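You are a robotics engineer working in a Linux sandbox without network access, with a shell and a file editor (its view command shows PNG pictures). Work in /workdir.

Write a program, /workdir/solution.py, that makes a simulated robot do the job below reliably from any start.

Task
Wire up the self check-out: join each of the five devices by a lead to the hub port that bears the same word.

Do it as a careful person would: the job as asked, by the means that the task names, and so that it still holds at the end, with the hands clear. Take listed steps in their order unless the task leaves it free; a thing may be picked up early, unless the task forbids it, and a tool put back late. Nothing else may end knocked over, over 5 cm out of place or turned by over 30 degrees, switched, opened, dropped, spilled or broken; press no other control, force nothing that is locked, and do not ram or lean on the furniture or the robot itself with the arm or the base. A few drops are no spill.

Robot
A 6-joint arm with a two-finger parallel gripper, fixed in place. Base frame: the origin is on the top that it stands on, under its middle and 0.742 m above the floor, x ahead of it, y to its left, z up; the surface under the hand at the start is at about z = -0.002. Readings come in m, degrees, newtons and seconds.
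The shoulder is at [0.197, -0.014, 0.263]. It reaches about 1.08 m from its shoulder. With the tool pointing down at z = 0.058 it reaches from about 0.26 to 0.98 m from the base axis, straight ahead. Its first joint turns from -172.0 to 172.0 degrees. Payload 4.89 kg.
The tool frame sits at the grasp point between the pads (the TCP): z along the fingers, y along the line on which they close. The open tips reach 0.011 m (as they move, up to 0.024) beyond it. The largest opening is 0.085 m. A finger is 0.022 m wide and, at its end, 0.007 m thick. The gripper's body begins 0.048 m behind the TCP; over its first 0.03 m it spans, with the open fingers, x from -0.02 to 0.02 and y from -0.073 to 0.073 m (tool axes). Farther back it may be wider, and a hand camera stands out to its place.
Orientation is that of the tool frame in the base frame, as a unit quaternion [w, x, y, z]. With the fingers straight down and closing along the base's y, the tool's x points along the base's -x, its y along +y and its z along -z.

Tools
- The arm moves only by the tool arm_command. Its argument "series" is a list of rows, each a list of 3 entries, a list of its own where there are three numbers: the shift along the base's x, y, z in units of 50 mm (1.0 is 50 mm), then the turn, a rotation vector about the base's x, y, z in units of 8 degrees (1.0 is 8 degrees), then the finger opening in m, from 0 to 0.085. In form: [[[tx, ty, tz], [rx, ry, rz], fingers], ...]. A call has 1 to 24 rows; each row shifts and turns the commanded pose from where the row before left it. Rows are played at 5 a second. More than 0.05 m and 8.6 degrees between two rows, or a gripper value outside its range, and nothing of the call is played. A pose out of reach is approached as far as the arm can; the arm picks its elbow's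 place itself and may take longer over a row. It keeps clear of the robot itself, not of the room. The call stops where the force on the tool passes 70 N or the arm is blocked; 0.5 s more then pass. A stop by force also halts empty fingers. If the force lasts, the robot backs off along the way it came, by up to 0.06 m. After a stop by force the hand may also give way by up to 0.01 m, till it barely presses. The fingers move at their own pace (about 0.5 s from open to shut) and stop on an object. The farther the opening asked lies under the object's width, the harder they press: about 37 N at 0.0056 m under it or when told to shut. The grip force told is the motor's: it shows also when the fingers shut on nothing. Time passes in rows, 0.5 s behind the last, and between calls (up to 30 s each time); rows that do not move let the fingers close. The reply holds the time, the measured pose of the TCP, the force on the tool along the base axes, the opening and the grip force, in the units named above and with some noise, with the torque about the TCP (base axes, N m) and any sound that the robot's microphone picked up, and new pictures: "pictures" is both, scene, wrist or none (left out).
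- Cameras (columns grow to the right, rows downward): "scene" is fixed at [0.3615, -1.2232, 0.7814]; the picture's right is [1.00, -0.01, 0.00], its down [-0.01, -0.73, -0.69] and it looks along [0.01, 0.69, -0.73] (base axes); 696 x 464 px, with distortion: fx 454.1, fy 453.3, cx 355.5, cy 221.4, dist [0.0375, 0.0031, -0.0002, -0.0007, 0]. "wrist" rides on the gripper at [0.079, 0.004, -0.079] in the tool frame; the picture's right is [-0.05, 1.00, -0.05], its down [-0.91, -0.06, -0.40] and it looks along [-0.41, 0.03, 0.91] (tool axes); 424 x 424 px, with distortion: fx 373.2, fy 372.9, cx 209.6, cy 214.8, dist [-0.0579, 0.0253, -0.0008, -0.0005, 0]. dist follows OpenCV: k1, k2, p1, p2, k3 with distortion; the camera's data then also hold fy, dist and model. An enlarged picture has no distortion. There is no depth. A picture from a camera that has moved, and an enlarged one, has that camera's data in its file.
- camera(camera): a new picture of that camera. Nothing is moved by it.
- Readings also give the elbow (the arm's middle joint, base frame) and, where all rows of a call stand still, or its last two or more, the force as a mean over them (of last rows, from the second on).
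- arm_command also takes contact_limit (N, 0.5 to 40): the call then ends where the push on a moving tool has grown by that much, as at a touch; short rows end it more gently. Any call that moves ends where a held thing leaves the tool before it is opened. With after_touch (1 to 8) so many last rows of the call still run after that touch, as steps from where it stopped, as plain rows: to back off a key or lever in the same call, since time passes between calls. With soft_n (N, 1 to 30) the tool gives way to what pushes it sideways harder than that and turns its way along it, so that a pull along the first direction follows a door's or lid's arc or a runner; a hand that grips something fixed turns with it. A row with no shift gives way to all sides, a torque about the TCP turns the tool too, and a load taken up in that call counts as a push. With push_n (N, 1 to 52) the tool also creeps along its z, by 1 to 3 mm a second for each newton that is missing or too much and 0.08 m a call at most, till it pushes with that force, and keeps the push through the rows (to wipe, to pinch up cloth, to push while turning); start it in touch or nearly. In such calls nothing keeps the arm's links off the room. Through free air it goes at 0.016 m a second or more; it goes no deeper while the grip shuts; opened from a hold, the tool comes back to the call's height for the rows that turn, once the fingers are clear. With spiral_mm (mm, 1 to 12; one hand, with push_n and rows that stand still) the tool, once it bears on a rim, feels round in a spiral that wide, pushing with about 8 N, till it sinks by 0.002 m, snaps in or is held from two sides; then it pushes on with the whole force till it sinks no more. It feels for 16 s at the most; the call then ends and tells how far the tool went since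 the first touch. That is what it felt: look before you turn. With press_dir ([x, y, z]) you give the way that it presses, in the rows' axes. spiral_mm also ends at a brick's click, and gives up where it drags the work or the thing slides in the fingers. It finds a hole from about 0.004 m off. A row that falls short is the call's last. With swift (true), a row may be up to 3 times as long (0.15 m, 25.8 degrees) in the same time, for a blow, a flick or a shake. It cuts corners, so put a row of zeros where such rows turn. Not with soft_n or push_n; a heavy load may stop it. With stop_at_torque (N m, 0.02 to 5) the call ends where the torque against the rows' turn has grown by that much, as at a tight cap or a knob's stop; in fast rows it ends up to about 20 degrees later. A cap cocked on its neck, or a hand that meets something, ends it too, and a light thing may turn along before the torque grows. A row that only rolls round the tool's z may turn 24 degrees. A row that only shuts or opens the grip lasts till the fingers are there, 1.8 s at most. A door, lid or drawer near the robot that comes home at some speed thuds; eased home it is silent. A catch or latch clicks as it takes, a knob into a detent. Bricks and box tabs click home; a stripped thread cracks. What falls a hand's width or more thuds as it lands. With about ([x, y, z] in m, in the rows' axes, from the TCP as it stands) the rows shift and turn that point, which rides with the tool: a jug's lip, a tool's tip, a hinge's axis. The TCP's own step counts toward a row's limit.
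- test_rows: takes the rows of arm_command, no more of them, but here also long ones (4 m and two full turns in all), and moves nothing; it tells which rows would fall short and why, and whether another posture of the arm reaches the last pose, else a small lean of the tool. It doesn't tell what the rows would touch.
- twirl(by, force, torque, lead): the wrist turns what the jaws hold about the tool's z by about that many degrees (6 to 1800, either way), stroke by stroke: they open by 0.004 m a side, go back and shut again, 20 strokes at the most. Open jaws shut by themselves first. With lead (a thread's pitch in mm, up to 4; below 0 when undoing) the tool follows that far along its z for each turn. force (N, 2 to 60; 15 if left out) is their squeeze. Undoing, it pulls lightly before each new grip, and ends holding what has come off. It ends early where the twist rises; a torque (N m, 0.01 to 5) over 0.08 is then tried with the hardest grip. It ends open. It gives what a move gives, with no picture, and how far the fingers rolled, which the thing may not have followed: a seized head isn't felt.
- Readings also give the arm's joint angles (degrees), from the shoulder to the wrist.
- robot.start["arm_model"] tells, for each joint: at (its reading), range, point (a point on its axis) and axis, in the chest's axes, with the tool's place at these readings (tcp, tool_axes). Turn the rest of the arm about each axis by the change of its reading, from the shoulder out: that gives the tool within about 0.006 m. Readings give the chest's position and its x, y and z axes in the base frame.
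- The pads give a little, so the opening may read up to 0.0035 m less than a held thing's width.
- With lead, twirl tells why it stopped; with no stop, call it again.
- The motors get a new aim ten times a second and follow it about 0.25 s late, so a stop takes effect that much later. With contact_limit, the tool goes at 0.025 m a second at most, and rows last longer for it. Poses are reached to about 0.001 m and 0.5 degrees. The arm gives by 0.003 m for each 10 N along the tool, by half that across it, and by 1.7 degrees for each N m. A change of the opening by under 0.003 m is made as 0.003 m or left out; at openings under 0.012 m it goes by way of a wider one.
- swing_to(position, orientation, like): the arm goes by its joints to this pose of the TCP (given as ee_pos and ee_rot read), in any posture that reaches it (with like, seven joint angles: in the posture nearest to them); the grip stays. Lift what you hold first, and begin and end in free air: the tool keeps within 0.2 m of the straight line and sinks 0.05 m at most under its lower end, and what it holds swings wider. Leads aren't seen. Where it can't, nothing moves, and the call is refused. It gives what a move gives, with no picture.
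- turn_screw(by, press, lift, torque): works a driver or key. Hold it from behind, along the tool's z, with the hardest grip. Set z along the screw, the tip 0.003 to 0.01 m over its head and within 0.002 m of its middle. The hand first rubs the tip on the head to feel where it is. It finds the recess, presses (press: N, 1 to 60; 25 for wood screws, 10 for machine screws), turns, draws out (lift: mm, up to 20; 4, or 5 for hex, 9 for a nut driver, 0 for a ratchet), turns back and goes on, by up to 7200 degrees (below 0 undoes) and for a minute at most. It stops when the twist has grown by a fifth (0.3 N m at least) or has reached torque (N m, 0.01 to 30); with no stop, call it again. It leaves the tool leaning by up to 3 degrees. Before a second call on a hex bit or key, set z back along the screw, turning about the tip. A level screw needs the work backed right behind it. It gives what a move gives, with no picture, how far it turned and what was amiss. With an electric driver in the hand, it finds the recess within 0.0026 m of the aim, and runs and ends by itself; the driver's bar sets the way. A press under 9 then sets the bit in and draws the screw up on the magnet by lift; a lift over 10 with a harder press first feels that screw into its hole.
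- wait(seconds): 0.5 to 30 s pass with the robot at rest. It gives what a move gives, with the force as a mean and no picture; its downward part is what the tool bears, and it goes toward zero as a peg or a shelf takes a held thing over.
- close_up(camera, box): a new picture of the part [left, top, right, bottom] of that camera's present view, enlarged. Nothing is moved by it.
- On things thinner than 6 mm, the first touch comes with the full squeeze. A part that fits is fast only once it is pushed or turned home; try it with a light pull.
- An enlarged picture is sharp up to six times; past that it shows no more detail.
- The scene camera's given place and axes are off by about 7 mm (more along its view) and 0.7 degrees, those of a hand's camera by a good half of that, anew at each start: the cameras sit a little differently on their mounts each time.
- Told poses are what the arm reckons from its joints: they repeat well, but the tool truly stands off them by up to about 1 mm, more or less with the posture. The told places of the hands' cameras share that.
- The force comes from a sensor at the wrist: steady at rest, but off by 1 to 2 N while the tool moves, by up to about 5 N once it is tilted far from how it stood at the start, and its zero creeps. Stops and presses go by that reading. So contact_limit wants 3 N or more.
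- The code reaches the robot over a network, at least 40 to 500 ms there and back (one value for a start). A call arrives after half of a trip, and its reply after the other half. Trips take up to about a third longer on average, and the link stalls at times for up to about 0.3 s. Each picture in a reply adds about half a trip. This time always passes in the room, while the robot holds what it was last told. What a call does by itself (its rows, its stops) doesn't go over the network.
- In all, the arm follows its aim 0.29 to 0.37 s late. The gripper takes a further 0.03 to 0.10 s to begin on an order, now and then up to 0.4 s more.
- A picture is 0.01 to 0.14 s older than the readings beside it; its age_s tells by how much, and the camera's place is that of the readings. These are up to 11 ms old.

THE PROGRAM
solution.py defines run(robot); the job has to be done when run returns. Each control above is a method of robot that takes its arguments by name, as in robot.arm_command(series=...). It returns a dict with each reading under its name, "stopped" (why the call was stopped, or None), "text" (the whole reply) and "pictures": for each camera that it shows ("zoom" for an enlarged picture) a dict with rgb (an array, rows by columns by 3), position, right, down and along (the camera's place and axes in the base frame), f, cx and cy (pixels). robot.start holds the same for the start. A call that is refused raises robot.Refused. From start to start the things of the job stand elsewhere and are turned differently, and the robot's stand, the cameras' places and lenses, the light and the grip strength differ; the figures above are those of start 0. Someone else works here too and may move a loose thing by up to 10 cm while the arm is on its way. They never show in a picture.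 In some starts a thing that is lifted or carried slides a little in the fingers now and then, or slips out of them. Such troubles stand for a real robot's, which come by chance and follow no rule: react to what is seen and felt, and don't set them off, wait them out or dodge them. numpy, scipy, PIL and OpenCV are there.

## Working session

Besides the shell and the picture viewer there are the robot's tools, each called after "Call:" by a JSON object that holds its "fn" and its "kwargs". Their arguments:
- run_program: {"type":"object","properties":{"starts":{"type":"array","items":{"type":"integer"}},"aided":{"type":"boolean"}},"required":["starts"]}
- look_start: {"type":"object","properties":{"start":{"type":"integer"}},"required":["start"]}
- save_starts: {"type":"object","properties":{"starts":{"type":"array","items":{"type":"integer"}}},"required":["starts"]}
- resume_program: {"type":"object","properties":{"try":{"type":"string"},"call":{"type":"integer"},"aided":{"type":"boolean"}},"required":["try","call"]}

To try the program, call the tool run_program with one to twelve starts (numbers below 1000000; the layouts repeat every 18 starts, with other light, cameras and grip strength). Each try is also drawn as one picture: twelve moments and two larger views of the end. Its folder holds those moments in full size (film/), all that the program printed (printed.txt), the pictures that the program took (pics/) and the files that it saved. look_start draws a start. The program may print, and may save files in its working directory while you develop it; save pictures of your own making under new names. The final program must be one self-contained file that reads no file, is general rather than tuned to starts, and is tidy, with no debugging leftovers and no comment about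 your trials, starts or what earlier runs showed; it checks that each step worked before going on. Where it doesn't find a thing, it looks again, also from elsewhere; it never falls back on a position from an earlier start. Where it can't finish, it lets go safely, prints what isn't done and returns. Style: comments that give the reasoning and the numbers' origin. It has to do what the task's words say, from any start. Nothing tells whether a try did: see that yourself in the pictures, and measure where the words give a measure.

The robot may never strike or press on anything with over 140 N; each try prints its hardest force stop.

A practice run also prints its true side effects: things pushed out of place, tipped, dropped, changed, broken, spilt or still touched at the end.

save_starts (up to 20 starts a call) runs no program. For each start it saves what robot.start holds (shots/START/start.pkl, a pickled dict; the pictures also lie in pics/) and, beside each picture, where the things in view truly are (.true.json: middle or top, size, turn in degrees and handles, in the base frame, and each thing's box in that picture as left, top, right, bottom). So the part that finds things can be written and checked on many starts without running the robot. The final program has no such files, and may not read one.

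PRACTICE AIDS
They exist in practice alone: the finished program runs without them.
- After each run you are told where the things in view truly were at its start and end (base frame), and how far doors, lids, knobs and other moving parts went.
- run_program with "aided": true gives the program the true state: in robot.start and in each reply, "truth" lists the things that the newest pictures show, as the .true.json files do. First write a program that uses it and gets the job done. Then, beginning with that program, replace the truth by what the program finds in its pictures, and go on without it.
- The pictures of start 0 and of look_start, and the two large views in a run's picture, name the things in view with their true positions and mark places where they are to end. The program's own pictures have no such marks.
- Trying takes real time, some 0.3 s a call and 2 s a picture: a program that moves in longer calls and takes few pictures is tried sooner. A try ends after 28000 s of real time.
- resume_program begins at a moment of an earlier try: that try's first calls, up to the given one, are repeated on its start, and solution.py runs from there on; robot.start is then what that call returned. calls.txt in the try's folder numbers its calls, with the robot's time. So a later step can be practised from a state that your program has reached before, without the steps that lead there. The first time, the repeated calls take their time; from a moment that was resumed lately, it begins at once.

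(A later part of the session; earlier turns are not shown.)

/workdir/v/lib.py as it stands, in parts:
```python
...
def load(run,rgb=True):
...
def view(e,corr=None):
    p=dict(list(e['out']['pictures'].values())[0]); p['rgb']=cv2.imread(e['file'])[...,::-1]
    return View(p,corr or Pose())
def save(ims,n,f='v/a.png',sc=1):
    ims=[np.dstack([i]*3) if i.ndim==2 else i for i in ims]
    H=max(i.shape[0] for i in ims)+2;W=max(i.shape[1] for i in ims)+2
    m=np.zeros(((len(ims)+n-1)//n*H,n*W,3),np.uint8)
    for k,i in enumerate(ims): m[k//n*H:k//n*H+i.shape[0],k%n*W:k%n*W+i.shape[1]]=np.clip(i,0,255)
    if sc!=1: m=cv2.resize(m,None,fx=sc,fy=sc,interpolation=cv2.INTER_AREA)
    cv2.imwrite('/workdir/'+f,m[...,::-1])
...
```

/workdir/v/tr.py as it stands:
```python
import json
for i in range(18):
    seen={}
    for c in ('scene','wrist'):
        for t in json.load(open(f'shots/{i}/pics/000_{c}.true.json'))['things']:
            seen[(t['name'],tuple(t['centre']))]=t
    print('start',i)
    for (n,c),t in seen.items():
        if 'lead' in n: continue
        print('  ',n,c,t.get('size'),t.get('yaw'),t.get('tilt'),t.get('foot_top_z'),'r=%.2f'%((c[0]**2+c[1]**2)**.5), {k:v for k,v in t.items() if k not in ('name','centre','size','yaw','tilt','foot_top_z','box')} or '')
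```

```bash
cd /workdir && for f in dev/log.py dev/e5.py dev/state.py dev/x.py dev/e6.py v/lib.py v/fake.py v/t_cal.py; do echo "#### $f"; cat $f; done; head -c 600 dev/model.py
```

```text
#### dev/log.py

import pickle, time, traceback
class Logged:
    def __init__(s,robot):
        s._r=robot; s.start=robot.start; s.Refused=robot.Refused; s.log=[]; s.n=0; s.npic=len(robot.start['pictures']); s.tag=''
        s.log.append(dict(call=0,name='start',tag='',out=s._strip(robot.start)))
    def _strip(s,o):
        o=dict(o); o['pictures']={c:{k:v for k,v in p.items() if k!='rgb'} for c,p in o.get('pictures',{}).items()}; return o
    def __getattr__(s,name):
        def f(**k):
            o=getattr(s._r,name)(**k); s.n+=1
            e=dict(call=s.n,name=name,args=k,tag=s.tag,out=s._strip(o))
            for c,p in o.get('pictures',{}).items():
                e['pic']=s.npic; s.npic+=1
            s.log.append(e); s.last=o
            return o
        return f
    def mark(s,tag,**k):
        s.tag=tag; s.log.append(dict(call=s.n,name='mark',tag=tag,data=k))
    def save(s): pickle.dump(s.log,open('log.pkl','wb'))
#### dev/e5.py
def run(robot):
    robot=Logged(robot)
    try: go(robot)
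    except Exception: print(traceback.format_exc())
    robot.save()
np.set_printoptions(suppress=True,linewidth=200,precision=2)
def setup(robot):
    arm=Arm(robot)
    g=hub_guesses(View(robot.start['pictures']['scene']),arm.pose.p*[1,1,0],0.6,0.005,np.arange(0,360,4))
    hub=arm.kin.row=g[0][1]
    robot.mark('top')
    arm.aim_camera(hub.out([0,0,0.03]),stations(hub,0.42,70))
    g2=hub_guesses(arm.picture(),hub.p,0.25,0.003,heading_of(hub.R[:,0])+np.arange(-12,12.1,1.5))
    hub=arm.kin.row=g2[0][1]
    robot.mark('cal',p=hub.p.copy(),R=hub.R); V=[]
    for x,y,d,el,be,ro in ((-0.2,0,0.3,85,0,0),(-0.14,0.07,0.2,60,0,-50),(-0.24,0.07,0.2,60,90,-100),(-0.22,-0.07,0.2,85,0,-100),(-0.25,0,0.2,60,180,-40),(-0.2,-0.08,0.2,60,-90,30),(-0.2,0.08,0.2,85,0,100),(-0.14,-0.06,0.2,60,0,100)):
        arm.aim_camera(hub.out([x,y,0]),stations(hub,d,el,be),rolls=(ro,ro*0.8,ro*0.6,ro*0.4)); V.append(arm.picture())
    print(fit_mount(arm,V,hub.out([-0.2,0,0])))
    hub.p[2]=arm.kin.table
    robot.mark('survey')
    ports=survey_ports(arm)
    robot.mark('second')
    for port in ports[::-1]:
        for be in (-25,25):
            arm.aim_camera(port.p,stations(hub,0.2,45,be),rolls=(150,180,210)); port.sight(arm)
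    ports.sort(key=lambda p:-hub.into(p.p)[1])
    P=np.array([p.p for p in ports]); loc=hub.into(P); c=np.polyfit(loc[:,1],loc[:,0],1)
    hub=arm.kin.row=hub@level_pose([np.polyval(c,loc[4,1]),loc[4,1],0],-np.degrees(np.arctan(c[0])))
    for p in ports: print(p.kind,hub.into(p.p)*1000,len(p.sightings),round(p.miss*1000,2),hub.into(crossing(p.sightings[-2:])[0])*1000)
    robot.mark('state',state=dict(cp=arm.correction.p.tolist(),cR=arm.correction.R.tolist(),table=float(arm.kin.table),hp=hub.p.tolist(),hR=hub.R.tolist(),ports=[(p.kind,p.p.tolist()) for p in ports]))
    return arm,ports
def go(robot):
    arm,ports=setup(robot)
    robot.camera(camera='scene')
#### dev/state.py
import sys,pickle
L=pickle.load(open(f'/workdir/runs/{sys.argv[1]}/log.pkl','rb'))
print('STATE =',[e for e in L if e['name']=='mark' and e['tag']=='state'][-1]['data']['state'])
#### dev/x.py
def run(robot):
    robot=Logged(robot)
    try: go(robot)
    except Exception: print(traceback.format_exc())
    robot.save()
np.set_printoptions(suppress=True,linewidth=200,precision=1)
def restore(robot):
    if 'arm_model' not in robot.start: print('no model'); robot.start['arm_model']=MODEL
    arm=Arm(robot); S=STATE
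    arm.correction=Pose(S['cp'],S['cR']); arm.kin.table=S['table']; arm.kin.row=Pose(S['hp'],S['hR'])
    return arm,[Pose(p,S['hR']) for k,p in S['ports']]
DIM={'usb':(0.0085,0.0165,0.010,0.0466),'network':(0.012,0.015,0.012,0.050),'jack':(0.013,0.011,0.011,0.051)}
def truth(robot,name,near):
    T=[t for t in robot.camera(camera='scene')['truth']+robot.camera(camera='wrist')['truth'] if t['name']==name+' plug']
    return min(T,key=lambda t:np.linalg.norm(t['centre']-near))
def tplug(arm,t,kind):
    return level_pose([*t['centre'][:2],arm.kin.table+DIM[kind][2]/2],t['yaw']+90)@Pose([DIM[kind][3]/2-DIM[kind][0],0,0])
def grasp(kind,lean,skew=0,front=0.005):
    R=turn([0,1,0],-lean)@np.diag([-1.,1,-1])
    c=np.array([-0.022*np.cos(np.radians(lean))-front,0,-DIM[kind][2]/2+0.0008+abs(np.sin(np.radians(skew)))*(DIM[kind][1]/2+0.007)])
    return Pose(rot=turn([1,0,0],skew))@Pose(c-R@[0.011,0,0.0243],R)
def say(tag,arm,o,port,G):
    P=port.inverse()@arm.pose@G.inverse()
    extra=[l for l in o['text'].split('\n') if l.split(':')[0] not in ('clock','ee_pos','ee_rot','ft_force','torque','grip_width','grip_force','joint angles','elbow','chest position','chest axes',"joints allow a turn about the tool's z of")]
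    print(tag,P.p*1000,np.degrees(to_rotvec(P.R)),'F',arm.force@port.R,'w',o['grip_width'],o['grip_force'],*extra)
def pick(robot,arm,name,kind,port,G):
    t=truth(robot,name,port.p); P=tplug(arm,t,kind)
    arm.go_to((P@G).shifted(0.055*UP),0.03); arm.line((P@G).shifted(0.004*UP)); arm.settle_at(P@G)
    say('grip',arm,arm.grip(0),P,G)
    arm.play(through([arm.pose,arm.pose.shifted(0.035*UP),port@Pose([-0.025,0,0])@G],step=0.02))
def tsay(robot,name,port):
    t=truth(robot,name,port.p); print('  truth',port.into(t['centre'])*1000,round(t['yaw']+90-heading_of(port.R[:,0])+180)%360-180,t['tilt'],t['foot_top_z'],t['size'])
#### dev/e6.py
def go(robot):
    arm,ports=restore(robot)
    for name,kind,i in (('red','jack',6),('red','jack',7),('grey','usb',1),('blue','network',5)):
        port=ports[i]; G=grasp(kind,15); d=port.R[:,0]; n=DIM[kind][0]
        pick(robot,arm,name,kind,port,G)
        arm.settle_at(port@Pose([-n-0.003,0,0])@G); tsay(robot,name,port)
        robot.mark('hand'); arm.close_up(port.out([-0.025,0,0]),0.05); robot.mark('')
        for k in range(12):
            o=arm.shift(0.0015*d); say('  ',arm,o,port,G)
            if arm.force@d<-30: break
        say('press',arm,arm.play([arm.pose]*8,push_n=40,press_dir=d.tolist()),port,G); tsay(robot,name,port)
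        say('relax',arm,arm.play([arm.pose]*4,push_n=1,press_dir=d.tolist()),port,G)
        say('pull',arm,arm.shift(-0.0008*d),port,G)
        arm.shift(0.0008*d)
        arm.grip(0.026); arm.shift(0.06*UP-0.01*d); tsay(robot,name,port)
        robot.mark('hand'); arm.close_up(port.out([-0.01,0,0.02]),0.1); robot.mark('')
    arm.aim_camera(arm.kin.row.out([0,-0.05,0.03]),stations(arm.kin.row,0.42,80)); robot.mark('hand'); arm.picture()
#### v/lib.py
import pickle,glob,os,sys,time
for _f in sorted(glob.glob('/workdir/src/*.py')): exec(compile(open(_f).read(),_f,'exec'))
def load(run,rgb=True):
    d='/workdir/runs/'+run
    L=pickle.load(open(d+'/log.pkl','rb'))
    fs=sorted(glob.glob(d+'/pics/*.png'),key=lambda f:(int(os.path.basename(f).split('_')[0]),f))
    n=sum('pic' in e for e in L); off=len(fs)-n
    k=0
    for e in L:
        if 'pic' in e: e['file']=fs[off+k]; k+=1
    return L
def view(e,corr=None):
    p=dict(list(e['out']['pictures'].values())[0]); p['rgb']=cv2.imread(e['file'])[...,::-1]
    return View(p,corr or Pose())
def save(ims,n,f='v/a.png',sc=1):
    ims=[np.dstack([i]*3) if i.ndim==2 else i for i in ims]
    H=max(i.shape[0] for i in ims)+2;W=max(i.shape[1] for i in ims)+2
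    m=np.zeros(((len(ims)+n-1)//n*H,n*W,3),np.uint8)
    for k,i in enumerate(ims): m[k//n*H:k//n*H+i.shape[0],k%n*W:k%n*W+i.shape[1]]=np.clip(i,0,255)
    if sc!=1: m=cv2.resize(m,None,fx=sc,fy=sc,interpolation=cv2.INTER_AREA)
    cv2.imwrite('/workdir/'+f,m[...,::-1])
np.set_printoptions(suppress=True,linewidth=200,precision=3)
#### v/fake.py
class Fake:
    class Refused(Exception): pass
    def __init__(s,i):
        s.start=pickle.load(open(f'/workdir/shots/{i}/start.pkl','rb')); s.P=pose_of(s.start); s.k=Kinematics(s.start); s.t=0
    def rep(s):
        q=Rotation.from_matrix(s.P.R).as_quat(); j=s.k.solve(s.P.p[None],s.P.R[None])[0][0]
        return {'ee_pos':s.P.p,'ee_rot':q[[3,0,1,2]],'ft_force':[0,0,0],'grip_width':s.g,'joint angles':np.insert(j,2,0),'stopped':None}
    def arm_command(s,series,**k):
        for t,r,g in series:
            assert np.linalg.norm(t)<=1 and np.linalg.norm(r)*8<=8.6
            s.P=Pose(s.P.p+np.array(t)*0.05,from_rotvec(np.radians(np.array(r)*8))@s.P.R); s.g=g; s.t+=0.2
        s.t+=0.8
        return s.rep()
    def camera(s,camera): return s.start
def hubs():
    f='/workdir/v/hubs.pkl'
    if not os.path.exists(f):
        H=[]
        for i in range(18):
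            s=Fake(i).start
            h=hub_guesses(View(s['pictures']['scene']),np.array(s['ee_pos'])*[1,1,0],0.6,0.005,np.arange(0,360,2))[0][1]; H.append((h.p,h.R))
        pickle.dump(H,open(f,'wb'))
    return [Pose(*h) for h in pickle.load(open(f,'rb'))]
#### v/t_cal.py
exec(open('v/lib.py').read()); exec(open('v/fake.py').read())
class Rep:
    def __init__(s,L): s.start=L[0]['out']; s.L=L
    def camera(s,camera):
        e=[e for e in s.L if 'pic' in e][0]; p=dict(e['out']['pictures']['wrist']); p['rgb']=cv2.imread(e['file']); return {'pictures':{'wrist':p}}
def cal(run,fresh=False):
    L=load(run); arm=Arm(Rep(L))
    m=[e for e in L if e['name']=='mark' and e['tag']=='cal'][0]['data']; hub=arm.kin.row=Pose(m['p'],m['R'])
    f=f'v/cal_{run}.pkl'
    if fresh or not os.path.exists(f):
        V=[view(e) for e in L if 'pic' in e and e['tag']=='cal']; t=time.time()
        r=fit_mount(arm,V,hub.out([-0.2,0,0]))
        tz=np.median([t['foot_top_z'][0] for t in L[0]['out']['truth'] if 'plug' in t['name']])
        print(run,'miss %.3f n %d'%r,arm.correction.p*1000,np.degrees(to_rotvec(arm.correction.R)),'table %.2f'%(arm.kin.table*1000),tz,'t %.1f'%(time.time()-t))
        pickle.dump((arm.correction.p,arm.correction.R,arm.kin.table),open(f,'wb'))
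    p,R,arm.kin.table=pickle.load(open(f,'rb')); arm.correction=Pose(p,R); hub.p[2]=arm.kin.table
    return L,arm
if __name__=='__main__':
    for r in sys.argv[1:]: cal(r,True)
MODEL = {'at': [-95.91, 2.31, 0.0, 99.39, 101.64, 89.99, -95.9], 'range': [[-170.0, 170.0], [-95.0, 112.0], [0.0, 0.0], [2.0, 164.0], [-66.0, 273.0], [-170.0, 170.0], [-175.0, 175.0]], 'point': [[0.06, 0.0, 0.0], [0.1973, -0.0142, 0.0], [0.1973, -0.0142, 0.0], [0.0652, -0.0178, 0.4247], [0.0256, -0.3996, 0.3452], [0.152, -0.4127, 0.3452], [0.1417, -0.512, 0.2451]], 'axis': [[0.0, 0.0, 1.0], [0.9947, -0.1031, 0.0], [0.0, 0.0, 0.0], [0.9947, -0.1031, 0.0], [-0.9947, 0.1031, 0.0], [0.1031, 0.9947, 0.001], [0.0003, 0.001, -1.0]], 'slides': [False, False, False, False, False, False, False], 'tcp': 
```

```bash
cd /workdir && ls runs runs/008_start6 runs/008_start6/pics | head -80; head -42 runs/008_start6/printed.txt | cut -c1-220; python3 v/tr.py | head -80
```

```text
runs:
002_start6
003_start6
004_start6
004_start9
005_start0
005_start10
005_start13
005_start15
005_start2
005_start6
005_start7
005_start9
006_start10
006_start8
007_start6
008_start6

runs/008_start6:
calls.txt
film
film.png
log.pkl
pics
printed.txt
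solution.py

runs/008_start6/pics:
123_scene.json
123_scene.png
124_wrist.json
124_wrist.png
125_scene.json
125_scene.png
126_wrist.json
126_wrist.png
136_scene.json
136_scene.png
137_wrist.json
137_wrist.png
138_zoom.json
138_zoom.png
154_scene.json
154_scene.png
155_wrist.json
155_wrist.png
161_scene.json
161_scene.png
162_wrist.json
162_wrist.png
163_zoom.json
163_zoom.png
164_scene.json
164_scene.png
165_wrist.json
165_wrist.png
175_scene.json
175_scene.png
176_wrist.json
176_wrist.png
177_zoom.json
177_zoom.png
192_scene.json
192_scene.png
193_wrist.json
193_wrist.png
199_scene.json
199_scene.png
200_wrist.json
200_wrist.png
201_zoom.json
201_zoom.png
202_scene.json
202_scene.png
203_wrist.json
203_wrist.png
213_scene.json
213_scene.png
214_wrist.json
214_wrist.png
grip [-0.3  0.8  0.2] [-0.   0.  -0.2] F [-0.3 -0.  -0.2] w 0.0111 25.8 mean force: [-0.04, 0.04, -0.24]
  truth [-28.6   0.1  -0.7] 0 90 [0.031, 0.042] [0.011, 0.011, 0.051]
   [-14.5   0.8   0.1] [-0.1 -0.  -0.1] F [-0.2 -0.5 -0.4] w 0.0111 25.4
   [-13.5   0.8  -0.2] [-0.1 -0.  -0.1] F [-0.6 -0.1 -0.2] w 0.0111 26.4
   [-11.7  -0.3  -0.1] [-0.1 -0.  -0.1] F [-1.4 -0.4 -0.2] w 0.0111 26.0
   [-11.5  -0.3   0.1] [-0.2  0.2 -0.2] F [-6.7 -0.9  1.9] w 0.0111 26.0
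   [-11.4  -0.3   0.2] [-0.2  0.3 -0.1] F [-10.1  -1.2   3.9] w 0.0111 25.9
   [-11.5  -0.3   0.2] [-0.2  0.6 -0.1] F [-16.2  -1.6   5.5] w 0.0111 25.9
   [-11.5  -0.4   0.2] [-0.3  0.9 -0.1] F [-19.6  -1.7   5.9] w 0.0111 25.7
   [-11.5  -0.3   0.2] [-0.3  1.  -0.1] F [-25.   -2.8   7.1] w 0.0111 25.6
   [-11.4  -0.2   0.3] [-0.4  1.2 -0.1] F [-27.7  -2.3   7.8] w 0.0111 26.0
   [-4.8 -0.   1.1] [-0.2  0.4 -0.2] F [-13.9  -1.7   6.3] w 0.0111 25.7
   [-4.6 -0.1  1.1] [-0.2  0.4 -0.2] F [-16.7  -1.7   7.5] w 0.0111 26.3
   [-3.6 -0.1  1.2] [-0.2  0.6 -0.2] F [-21.5  -3.    7.5] w 0.0111 25.6
press [ 5.5 -0.4 -0.8] [-0.4  1.7  0. ] F [-32.6  -3.    6.6] w 0.0111 25.9 mean force: [4.04, 29.63, 7.67] heard: snap
  truth [-11.8  -0.7   0.3] 1 90 [0.032, 0.043] [0.011, 0.011, 0.051]
relax [ 5.2 -0.2 -0.8] [-0.1  0.2  0. ] F [-0.4 -0.5 -0.1] w 0.0111 25.5 mean force: [1.38, 7.93, 0.68]
pull [ 5.2 -0.3 -0.8] [-0.1 -0.  -0.1] F [ 2.6 -0.  -0.8] w 0.0111 25.4
  truth [-12.1   0.3  -0.7] 0 92 [0.031, 0.044] [0.011, 0.011, 0.051]
grip [-0.5 -0.3 -0.2] [-0.   0.   0.1] F [ 0.  -0.5 -0.4] w 0.0111 26.4 mean force: [-0.29, 0.45, -0.32]
  truth [-27.8   0.8  -0.4] 0 90 [0.031, 0.043] [0.011, 0.011, 0.051]
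   [-14.1   0.4  -0.1] [-0.5  0.1 -0.2] F [-0.9  0.3 -0.9] w 0.0111 25.6
   [-13.5   0.6  -0.2] [-0.4  0.2 -0.2] F [-1.9 -0.2 -0.3] w 0.0111 25.5
   [-11.7   0.1   0.9] [-0.4  0.1 -0.3] F [-3.1 -1.7  1.8] w 0.0111 25.9
   [-11.   -0.1   0.8] [-0.4  0.2 -0.3] F [-5.9 -0.6  3.3] w 0.0111 26.1
   [-10.    0.1   0.9] [-0.4  0.4 -0.2] F [-8.7 -0.5  3.9] w 0.0111 25.6
   [-8.2  0.1  0.8] [-0.4  0.2 -0.2] F [-6.2 -0.5  3.3] w 0.0111 26.4
   [-7.7 -0.   0.8] [-0.4  0.4 -0.2] F [-9.  -0.2  3.4] w 0.0111 25.9
   [-7.  -0.   0.9] [-0.4  0.5 -0.2] F [-12.   -0.8   4.5] w 0.0111 25.9
   [-6.3 -0.1  0.9] [-0.4  0.6 -0.2] F [-14.9  -1.    5.5] w 0.0111 25.6
   [-5.8 -0.1  1. ] [-0.4  0.7 -0.2] F [-18.2  -1.2   6.7] w 0.0111 25.9
   [-5.3 -0.   1. ] [-0.5  0.9 -0.3] F [-20.7  -1.1   7.2] w 0.0111 25.6
   [-2.1 -0.   1. ] [-0.4  0.7 -0.2] F [-15.6  -0.5   4.9] w 0.0111 25.7 heard: snap
press [ 4.9 -0.2 -1.3] [-0.6  2.   0.1] F [-34.   -2.4   7.5] w 0.0111 25.4 mean force: [5.42, 29.84, 7.79]
  truth [-13.   -0.5   0.6] 1 90 [0.032, 0.043] [0.011, 0.011, 0.051]
relax [ 4.8 -0.2 -1.4] [-0.6  0.3 -0. ] F [-3.6 -2.8 -2. ] w 0.0111 26.2 mean force: [0.07, 10.11, -0.43]
pull [ 4.8 -0.2 -1.5] [-0.2  0.2  0. ] F [-0.1 -3.5 -2.2] w 0.0111 25.8
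  truth [-13.   -0.5  -0.4] 0 92 [0.031, 0.044] [0.011, 0.011, 0.051]
grip [0.3 0.1 0. ] [-0.2 -0.3  0.2] F [ 0.5 -1.1 -0.3] w 0.0167 25.9 mean force: [-0.19, 1.02, -0.3]
  truth [-26.7  -0.6  -0.6] 0 90 [0.031, 0.042] [0.017, 0.01, 0.047]
   [-9.6  0.2 -0.2] [-0.1 -0.1  0.2] F [-1.1 -0.2 -0.3] w 0.0167 26.4
   [-8.7  0.2 -0.4] [-0.1 -0.1  0.2] F [-0.7  0.1  0. ] w 0.0167 25.8
start 0
   grey plug (0.395, -0.307, 0.004) [0.017, 0.01, 0.047] -95.0 90 [-0.002, 0.009] r=0.50 
   grey plug (0.392, -0.221, 0.004) [0.017, 0.01, 0.047] -117.0 90 [-0.002, 0.009] r=0.45 
   black plug (0.327, -0.394, 0.004) [0.017, 0.01, 0.047] -102.0 90 [-0.002, 0.009] r=0.51 
   black plug (0.397, -0.094, 0.004) [0.017, 0.01, 0.047] -88.0 90 [-0.002, 0.009] r=0.41 
   yellow plug (0.438, -0.431, 0.004) [0.015, 0.012, 0.051] -58.0 90 [-0.002, 0.011] r=0.61 
   yellow plug (0.489, -0.922, 0.004) [0.015, 0.012, 0.051] -98.0 90 [-0.002, 0.011] r=1.04 
   blue plug (0.347, -0.53, 0.004) [0.015, 0.012, 0.051] -48.0 90 [-0.002, 0.011] r=0.63 
   blue plug (0.49, -0.728, 0.004) [0.015, 0.012, 0.051] -36.0 90 [-0.002, 0.011] r=0.88 
   red plug (0.434, -0.546, 0.004) [0.011, 0.011, 0.052] -58.0 90 [-0.002, 0.01] r=0.70 
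   red plug (0.465, -0.594, 0.004) [0.011, 0.011, 0.052] -25.0 90 [-0.002, 0.01] r=0.75 
start 1
   grey plug (0.272, -0.43, -0.004) [0.017, 0.011, 0.048] -100.0 90 [-0.009, 0.001] r=0.51 
   grey plug (0.286, -0.325, -0.004) [0.017, 0.011, 0.048] -117.0 90 [-0.009, 0.001] r=0.43 
   black plug (0.328, -0.448, -0.004) [0.017, 0.011, 0.048] -126.0 90 [-0.009, 0.001] r=0.56 
   black plug (0.352, -0.196, -0.004) [0.017, 0.011, 0.048] -110.0 90 [-0.009, 0.001] r=0.40 
   yellow plug (0.128, -0.441, -0.003) [0.016, 0.013, 0.052] -104.0 90 [-0.009, 0.003] r=0.46 
   yellow plug (0.155, -0.946, -0.003) [0.016, 0.013, 0.052] -78.0 90 [-0.009, 0.003] r=0.96 
   blue plug (0.212, -0.562, -0.003) [0.016, 0.013, 0.052] -119.0 90 [-0.009, 0.003] r=0.60 
   blue plug (0.236, -0.756, -0.003) [0.016, 0.013, 0.052] -94.0 90 [-0.009, 0.003] r=0.79 
   red plug (0.18, -0.604, -0.003) [0.012, 0.012, 0.053] -84.0 90 [-0.009, 0.002] r=0.63 
   red plug (0.214, -0.703, -0.003) [0.012, 0.012, 0.053] -85.0 90 [-0.009, 0.002] r=0.73 
start 2
   grey plug (0.718, -0.368, 0.002) [0.018, 0.011, 0.05] -159.0 90 [-0.004, 0.007] r=0.81 
   grey plug (0.771, -0.377, 0.002) [0.018, 0.011, 0.05] 153.0 90 [-0.004, 0.007] r=0.86 
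   black plug (0.622, -0.349, 0.002) [0.018, 0.011, 0.05] -167.0 90 [-0.004, 0.007] r=0.71 
   black plug (0.882, -0.347, 0.002) [0.018, 0.011, 0.05] -168.0 90 [-0.004, 0.007] r=0.95 
   yellow plug (0.581, -0.211, 0.003) [0.016, 0.013, 0.054] -106.0 90 [-0.004, 0.009] r=0.62 
   yellow plug (0.218, -0.297, 0.003) [0.016, 0.013, 0.054] -151.0 90 [-0.004, 0.009] r=0.37 
   blue plug (0.503, -0.302, 0.003) [0.016, 0.013, 0.054] 159.0 90 [-0.004, 0.009] r=0.59 
   blue plug (0.294, -0.269, 0.003) [0.016, 0.013, 0.054] -178.0 90 [-0.004, 0.009] r=0.40 
   red plug (0.396, -0.404, 0.002) [0.012, 0.012, 0.055] 138.0 90 [-0.004, 0.008] r=0.57 
   red plug (0.314, -0.324, 0.002) [0.012, 0.012, 0.055] 113.0 90 [-0.004, 0.008] r=0.45 
start 3
   grey plug (0.629, -0.464, -0.003) [0.017, 0.011, 0.048] 121.0 90 [-0.008, 0.002] r=0.78 
   grey plug (0.66, -0.518, -0.003) [0.017, 0.011, 0.048] 99.0 90 [-0.008, 0.002] r=0.84 
   black plug (0.549, -0.464, -0.003) [0.017, 0.011, 0.048] 150.0 90 [-0.008, 0.002] r=0.72 
   black plug (0.807, -0.545, -0.003) [0.017, 0.011, 0.048] 158.0 90 [-0.008, 0.002] r=0.97 
   yellow plug (0.495, -0.438, -0.002) [0.015, 0.013, 0.052] 160.0 90 [-0.008, 0.004] r=0.66 
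   yellow plug (0.097, -0.332, -0.002) [0.015, 0.013, 0.052] -172.0 90 [-0.008, 0.004] r=0.35 
   blue plug (0.452, -0.37, -0.002) [0.015, 0.013, 0.052] -172.0 90 [-0.008, 0.004] r=0.58 
   blue plug (0.209, -0.363, -0.002) [0.015, 0.013, 0.052] 169.0 90 [-0.008, 0.004] r=0.42 
   red plug (0.364, -0.386, -0.003) [0.012, 0.012, 0.053] -179.0 90 [-0.008, 0.003] r=0.53 
   red plug (0.276, -0.382, -0.003) [0.012, 0.012, 0.053] -170.0 90 [-0.008, 0.003] r=0.47 
start 4
   grey plug (0.659, -0.456, -0.003) [0.017, 0.01, 0.047] 150.0 90 [-0.009, 0.002] r=0.80 
   grey plug (0.75, -0.499, -0.003) [0.017, 0.01, 0.047] 122.0 90 [-0.009, 0.002] r=0.90 
   black plug (0.551, -0.363, -0.003) [0.017, 0.01, 0.047] 162.0 90 [-0.009, 0.002] r=0.66 
   black plug (0.896, -0.424, -0.003) [0.017, 0.01, 0.047] 174.0 90 [-0.009, 0.002] r=0.99 
   yellow plug (0.559, -0.43, -0.003) [0.015, 0.012, 0.05] 158.0 90 [-0.009, 0.004] r=0.71 
   yellow plug (0.147, -0.263, -0.003) [0.015, 0.012, 0.05] 132.0 90 [-0.009, 0.004] r=0.30 
   blue plug (0.434, -0.447, -0.003) [0.015, 0.012, 0.05] -172.0 90 [-0.009, 0.004] r=0.62 
   blue plug (0.223, -0.464, -0.003) [0.015, 0.012, 0.05] -126.0 90 [-0.009, 0.004] r=0.51 
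   red plug (0.402, -0.405, -0.003) [0.011, 0.011, 0.051] 175.0 90 [-0.009, 0.003] r=0.57 
   red plug (0.325, -0.414, -0.003) [0.011, 0.011, 0.051] -152.0 90 [-0.009, 0.003] r=0.53 
start 5
   grey plug (0.669, -0.386, -0.001) [0.017, 0.01, 0.047] -159.0 90 [-0.006, 0.004] r=0.77 
   grey plug (0.779, -0.367, 0.0) [0.017, 0.01, 0.047] -160.0 88 [-0.006, 0.005] r=0.86 
   black plug (0.595, -0.411, -0.001) [0.017, 0.01, 0.047] 164.0 90 [-0.006, 0.004] r=0.72 
   black plug (0.894, -0.46, -0.001) [0.017, 0.01, 0.047] 146.0 90 [-0.006, 0.004] r=1.01 
   yellow plug (0.496, -0.369, 0.0) [0.015, 0.012, 0.051] 171.0 90 [-0.006, 0.006] r=0.62 
   yellow plug (0.087, -0.297, 0.0) [0.015, 0.012, 0.051] -153.0 90 [-0.006, 0.006] r=0.31 
   blue plug (0.47, -0.348, 0.0) [0.015, 0.012, 0.051] -171.0 90 [-0.006, 0.006] r=0.58 
   blue plug (0.176, -0.332, 0.0) [0.015, 0.012, 0.051] -172.0 90 [-0.006, 0.006] r=0.38 
   red plug (0.377, -0.397, 0.0) [0.011, 0.011, 0.052] -156.0 90 [-0.006, 0.005] r=0.55 
   red plug (0.294, -0.419, 0.0) [0.011, 0.011, 0.052] -147.0 90 [-0.006, 0.005] r=0.51 
start 6
   grey plug (0.622, -0.421, 0.004) [0.017, 0.01, 0.047] 99.0 90 [-0.001, 0.009] r=0.75 
   grey plug (0.654, -0.521, 0.004) [0.017, 0.01, 0.047] 91.0 90 [-0.001, 0.009] r=0.84 
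   black plug (0.481, -0.397, 0.004) [0.017, 0.01, 0.047] 145.0 90 [-0.001, 0.009] r=0.62 
   black plug (0.812, -0.506, 0.004) [0.017, 0.01, 0.047] 177.0 90 [-0.001, 0.009] r=0.96 
   yellow plug (0.535, -0.469, 0.005) [0.015, 0.012, 0.05] 167.0 90 [-0.001, 0.011] r=0.71 
   yellow plug (0.115, -0.369, 0.005) [0.015, 0.012, 0.05] 166.0 90 [-0.001, 0.011] r=0.39 
   blue plug (0.404, -0.411, 0.005) [0.015, 0.012, 0.05] 145.0 90 [-0.001, 0.011] r=0.58 
   blue plug (0.19, -0.373, 0.005) [0.015, 0.012, 0.05] 158.0 90 [-0.001, 0.011] r=0.42 
   red plug (0.303, -0.437, 0.004) [0.011, 0.011, 0.051] 174.0 90 [-0.001, 0.01] r=0.53 
   red plug (0.208, -0.409, 0.004) [0.011, 0.011, 0.051] 173.0 90 [-0.001, 0.01] r=0.46 
start 7
   grey plug (0.736, -0.358, 0.002) [0.018, 0.011, 0.05] -156.0 90 [-0.004, 0.007] r=0.82 
   grey plug (0.866, -0.304, 0.002) [0.018, 0.011, 0.05] -139.0 90 [-0.004, 0.007] r=0.92 Traceback (most recent call last):
  File "/workdir/v/tr.py", line 10, in <module>
    print('  ',n,c,t.get('size'),t.get('yaw'),t.get('tilt'),t.get('foot_top_z'),'r=%.2f'%((c[0]**2+c[1]**2)**.5), {k:v for k,v in t.items() if k not in ('name','centre','size','yaw','tilt','foot_top_z','box')} or '')
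    ~~~~~^^^^^^^^^^^^^^^^^^^^^^^^^^^^^^^^^^^^^^^^^^^^^^^^^^^^^^^^^^^^^^^^^^^^^^^^^^^^^^^^^^^^^^^^^^^^^^^^^^^^^^^^^^^^^^^^^^^^^^^^^^^^^^^^^^^^^^^^^^^^^^^^^^^^^^^^^^^^^^^^^^^^^^^^^^^^^^^^^^^^^^^^^^^^^^^^^^^^^^^^^^^^^^^
BrokenPipeError: [Errno 32] Broken pipe
```

```bash
cd /workdir && python3 - <<'E'
exec(open('v/lib.py').read())
L=load('008_start6')
save([view(e).rgb for e in L if 'pic' in e and e['tag']=='hand'],3)
E
```

```text
(no output)
```

View /workdir/v/a.png

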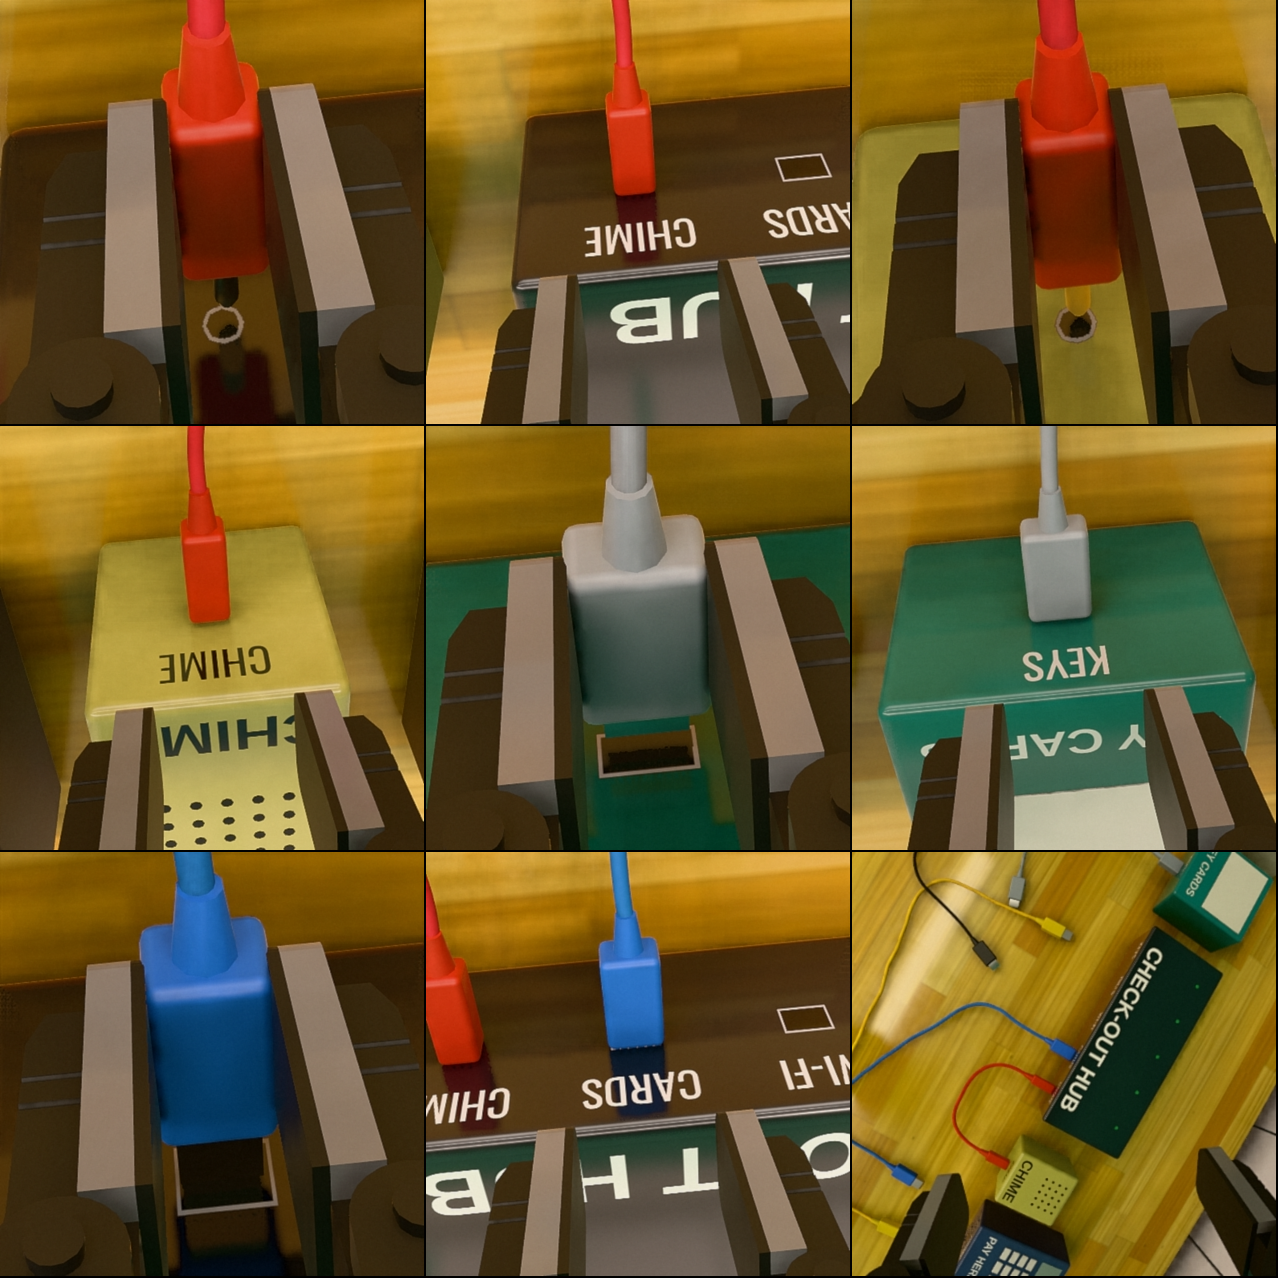

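```bash
cd /workdir && cat dev/e3.py | tail -22; python3 - <<'E'
exec(open('v/lib.py').read())
ims=[]
for r in (2,7,13,15):
    L=load(f'005_start{r}')
    E=[e for e in L if 'pic' in e and e['tag']=='table']
    print(r,len(E),[e['name'] for e in E], set(t['name'] for t in L[0]['out']['truth']))
    ims+=[view(e).rgb for e in E[:3]]
L=load('008_start6')
im=[view(e).rgb for e in L if 'pic' in e and e['tag']=='hand'][-1]
ims[-1]=cv2.resize(im[100:312,200:412],None,fx=2,fy=2,interpolation=cv2.INTER_CUBIC)
save(ims,3)
E
```

```text
    for x,y,d,el,be,ro in ((-0.2,0,0.3,85,0,0),(-0.14,0.07,0.2,60,0,-50),(-0.24,0.07,0.2,60,90,-100),(-0.22,-0.07,0.2,85,0,-100),(-0.25,0,0.2,60,180,-40),(-0.2,-0.08,0.2,60,-90,30),(-0.2,0.08,0.2,85,0,100),(-0.14,-0.06,0.2,60,0,100)):
        arm.aim_camera(hub.out([x,y,0]),stations(hub,d,el,be),rolls=(ro,ro*0.8,ro*0.6,ro*0.4)); arm.picture()
    robot.mark('fingers')
    for s in (-1,1): arm.close_up(arm.pose.out([0,s*0.045,0.01]),0.04)
    arm.grip(0.0); arm.close_up(arm.pose.out([0,0,0.022]),0.04); print('grip',robot.last.get('grip_force'),robot.log[-2]['out']['grip_force'])
    if 1:
        robot.mark('touch')
        for y in (0,):
            p=hub.out([-0.36,y,0.07]); R=np.diag([-1.,1,-1])
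            arm.go_to(Pose(p,R),0.016); arm.line(Pose(p-0.038*UP,R)); o=arm.shift(-0.025*UP,step=0.002,contact_limit=4); print(o['stopped'],o['ee_pos'],o['ft_force']); arm.shift(0.05*UP)
    for y in (0.38,0.22,0.07,-0.07,-0.2,-0.3,-0.42):
        robot.mark('row',y=y)
        try:
            t=hub.out([0,y,0.03])
            arm.aim_camera(t,stations(hub,0.24,40)); v=arm.picture(); arm.close_up(t,0.16)
        except Trouble as e: print(y,e)
    for y in (-0.4,-0.2,0,0.2,0.4):
        robot.mark('table',y=y)
        try:
            t=hub.out([-0.13,y,0.0])
            arm.aim_camera(t,stations(hub,0.33,85)); v=arm.picture()
        except Trouble as e: print(y,e)
2 5 ['camera', 'camera', 'camera', 'camera', 'camera'] {'red plug', 'black lead', 'red lead', 'black plug', 'yellow plug', 'blue lead', 'yellow lead', 'blue plug', 'grey lead', 'grey plug'}
7 5 ['camera', 'camera', 'camera', 'camera', 'camera'] {'red plug', 'black lead', 'red lead', 'black plug', 'yellow plug', 'blue lead', 'yellow lead', 'blue plug', 'grey lead', 'grey plug'}
13 5 ['camera', 'camera', 'camera', 'camera', 'camera'] {'red plug', 'black lead', 'red lead', 'black plug', 'yellow plug', 'blue lead', 'yellow lead', 'blue plug', 'grey lead', 'grey plug'}
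15 5 ['camera', 'camera', 'camera', 'camera', 'camera'] {'red plug', 'black lead', 'red lead', 'black plug', 'yellow plug', 'blue lead', 'yellow lead', 'blue plug', 'grey lead', 'grey plug'}
```

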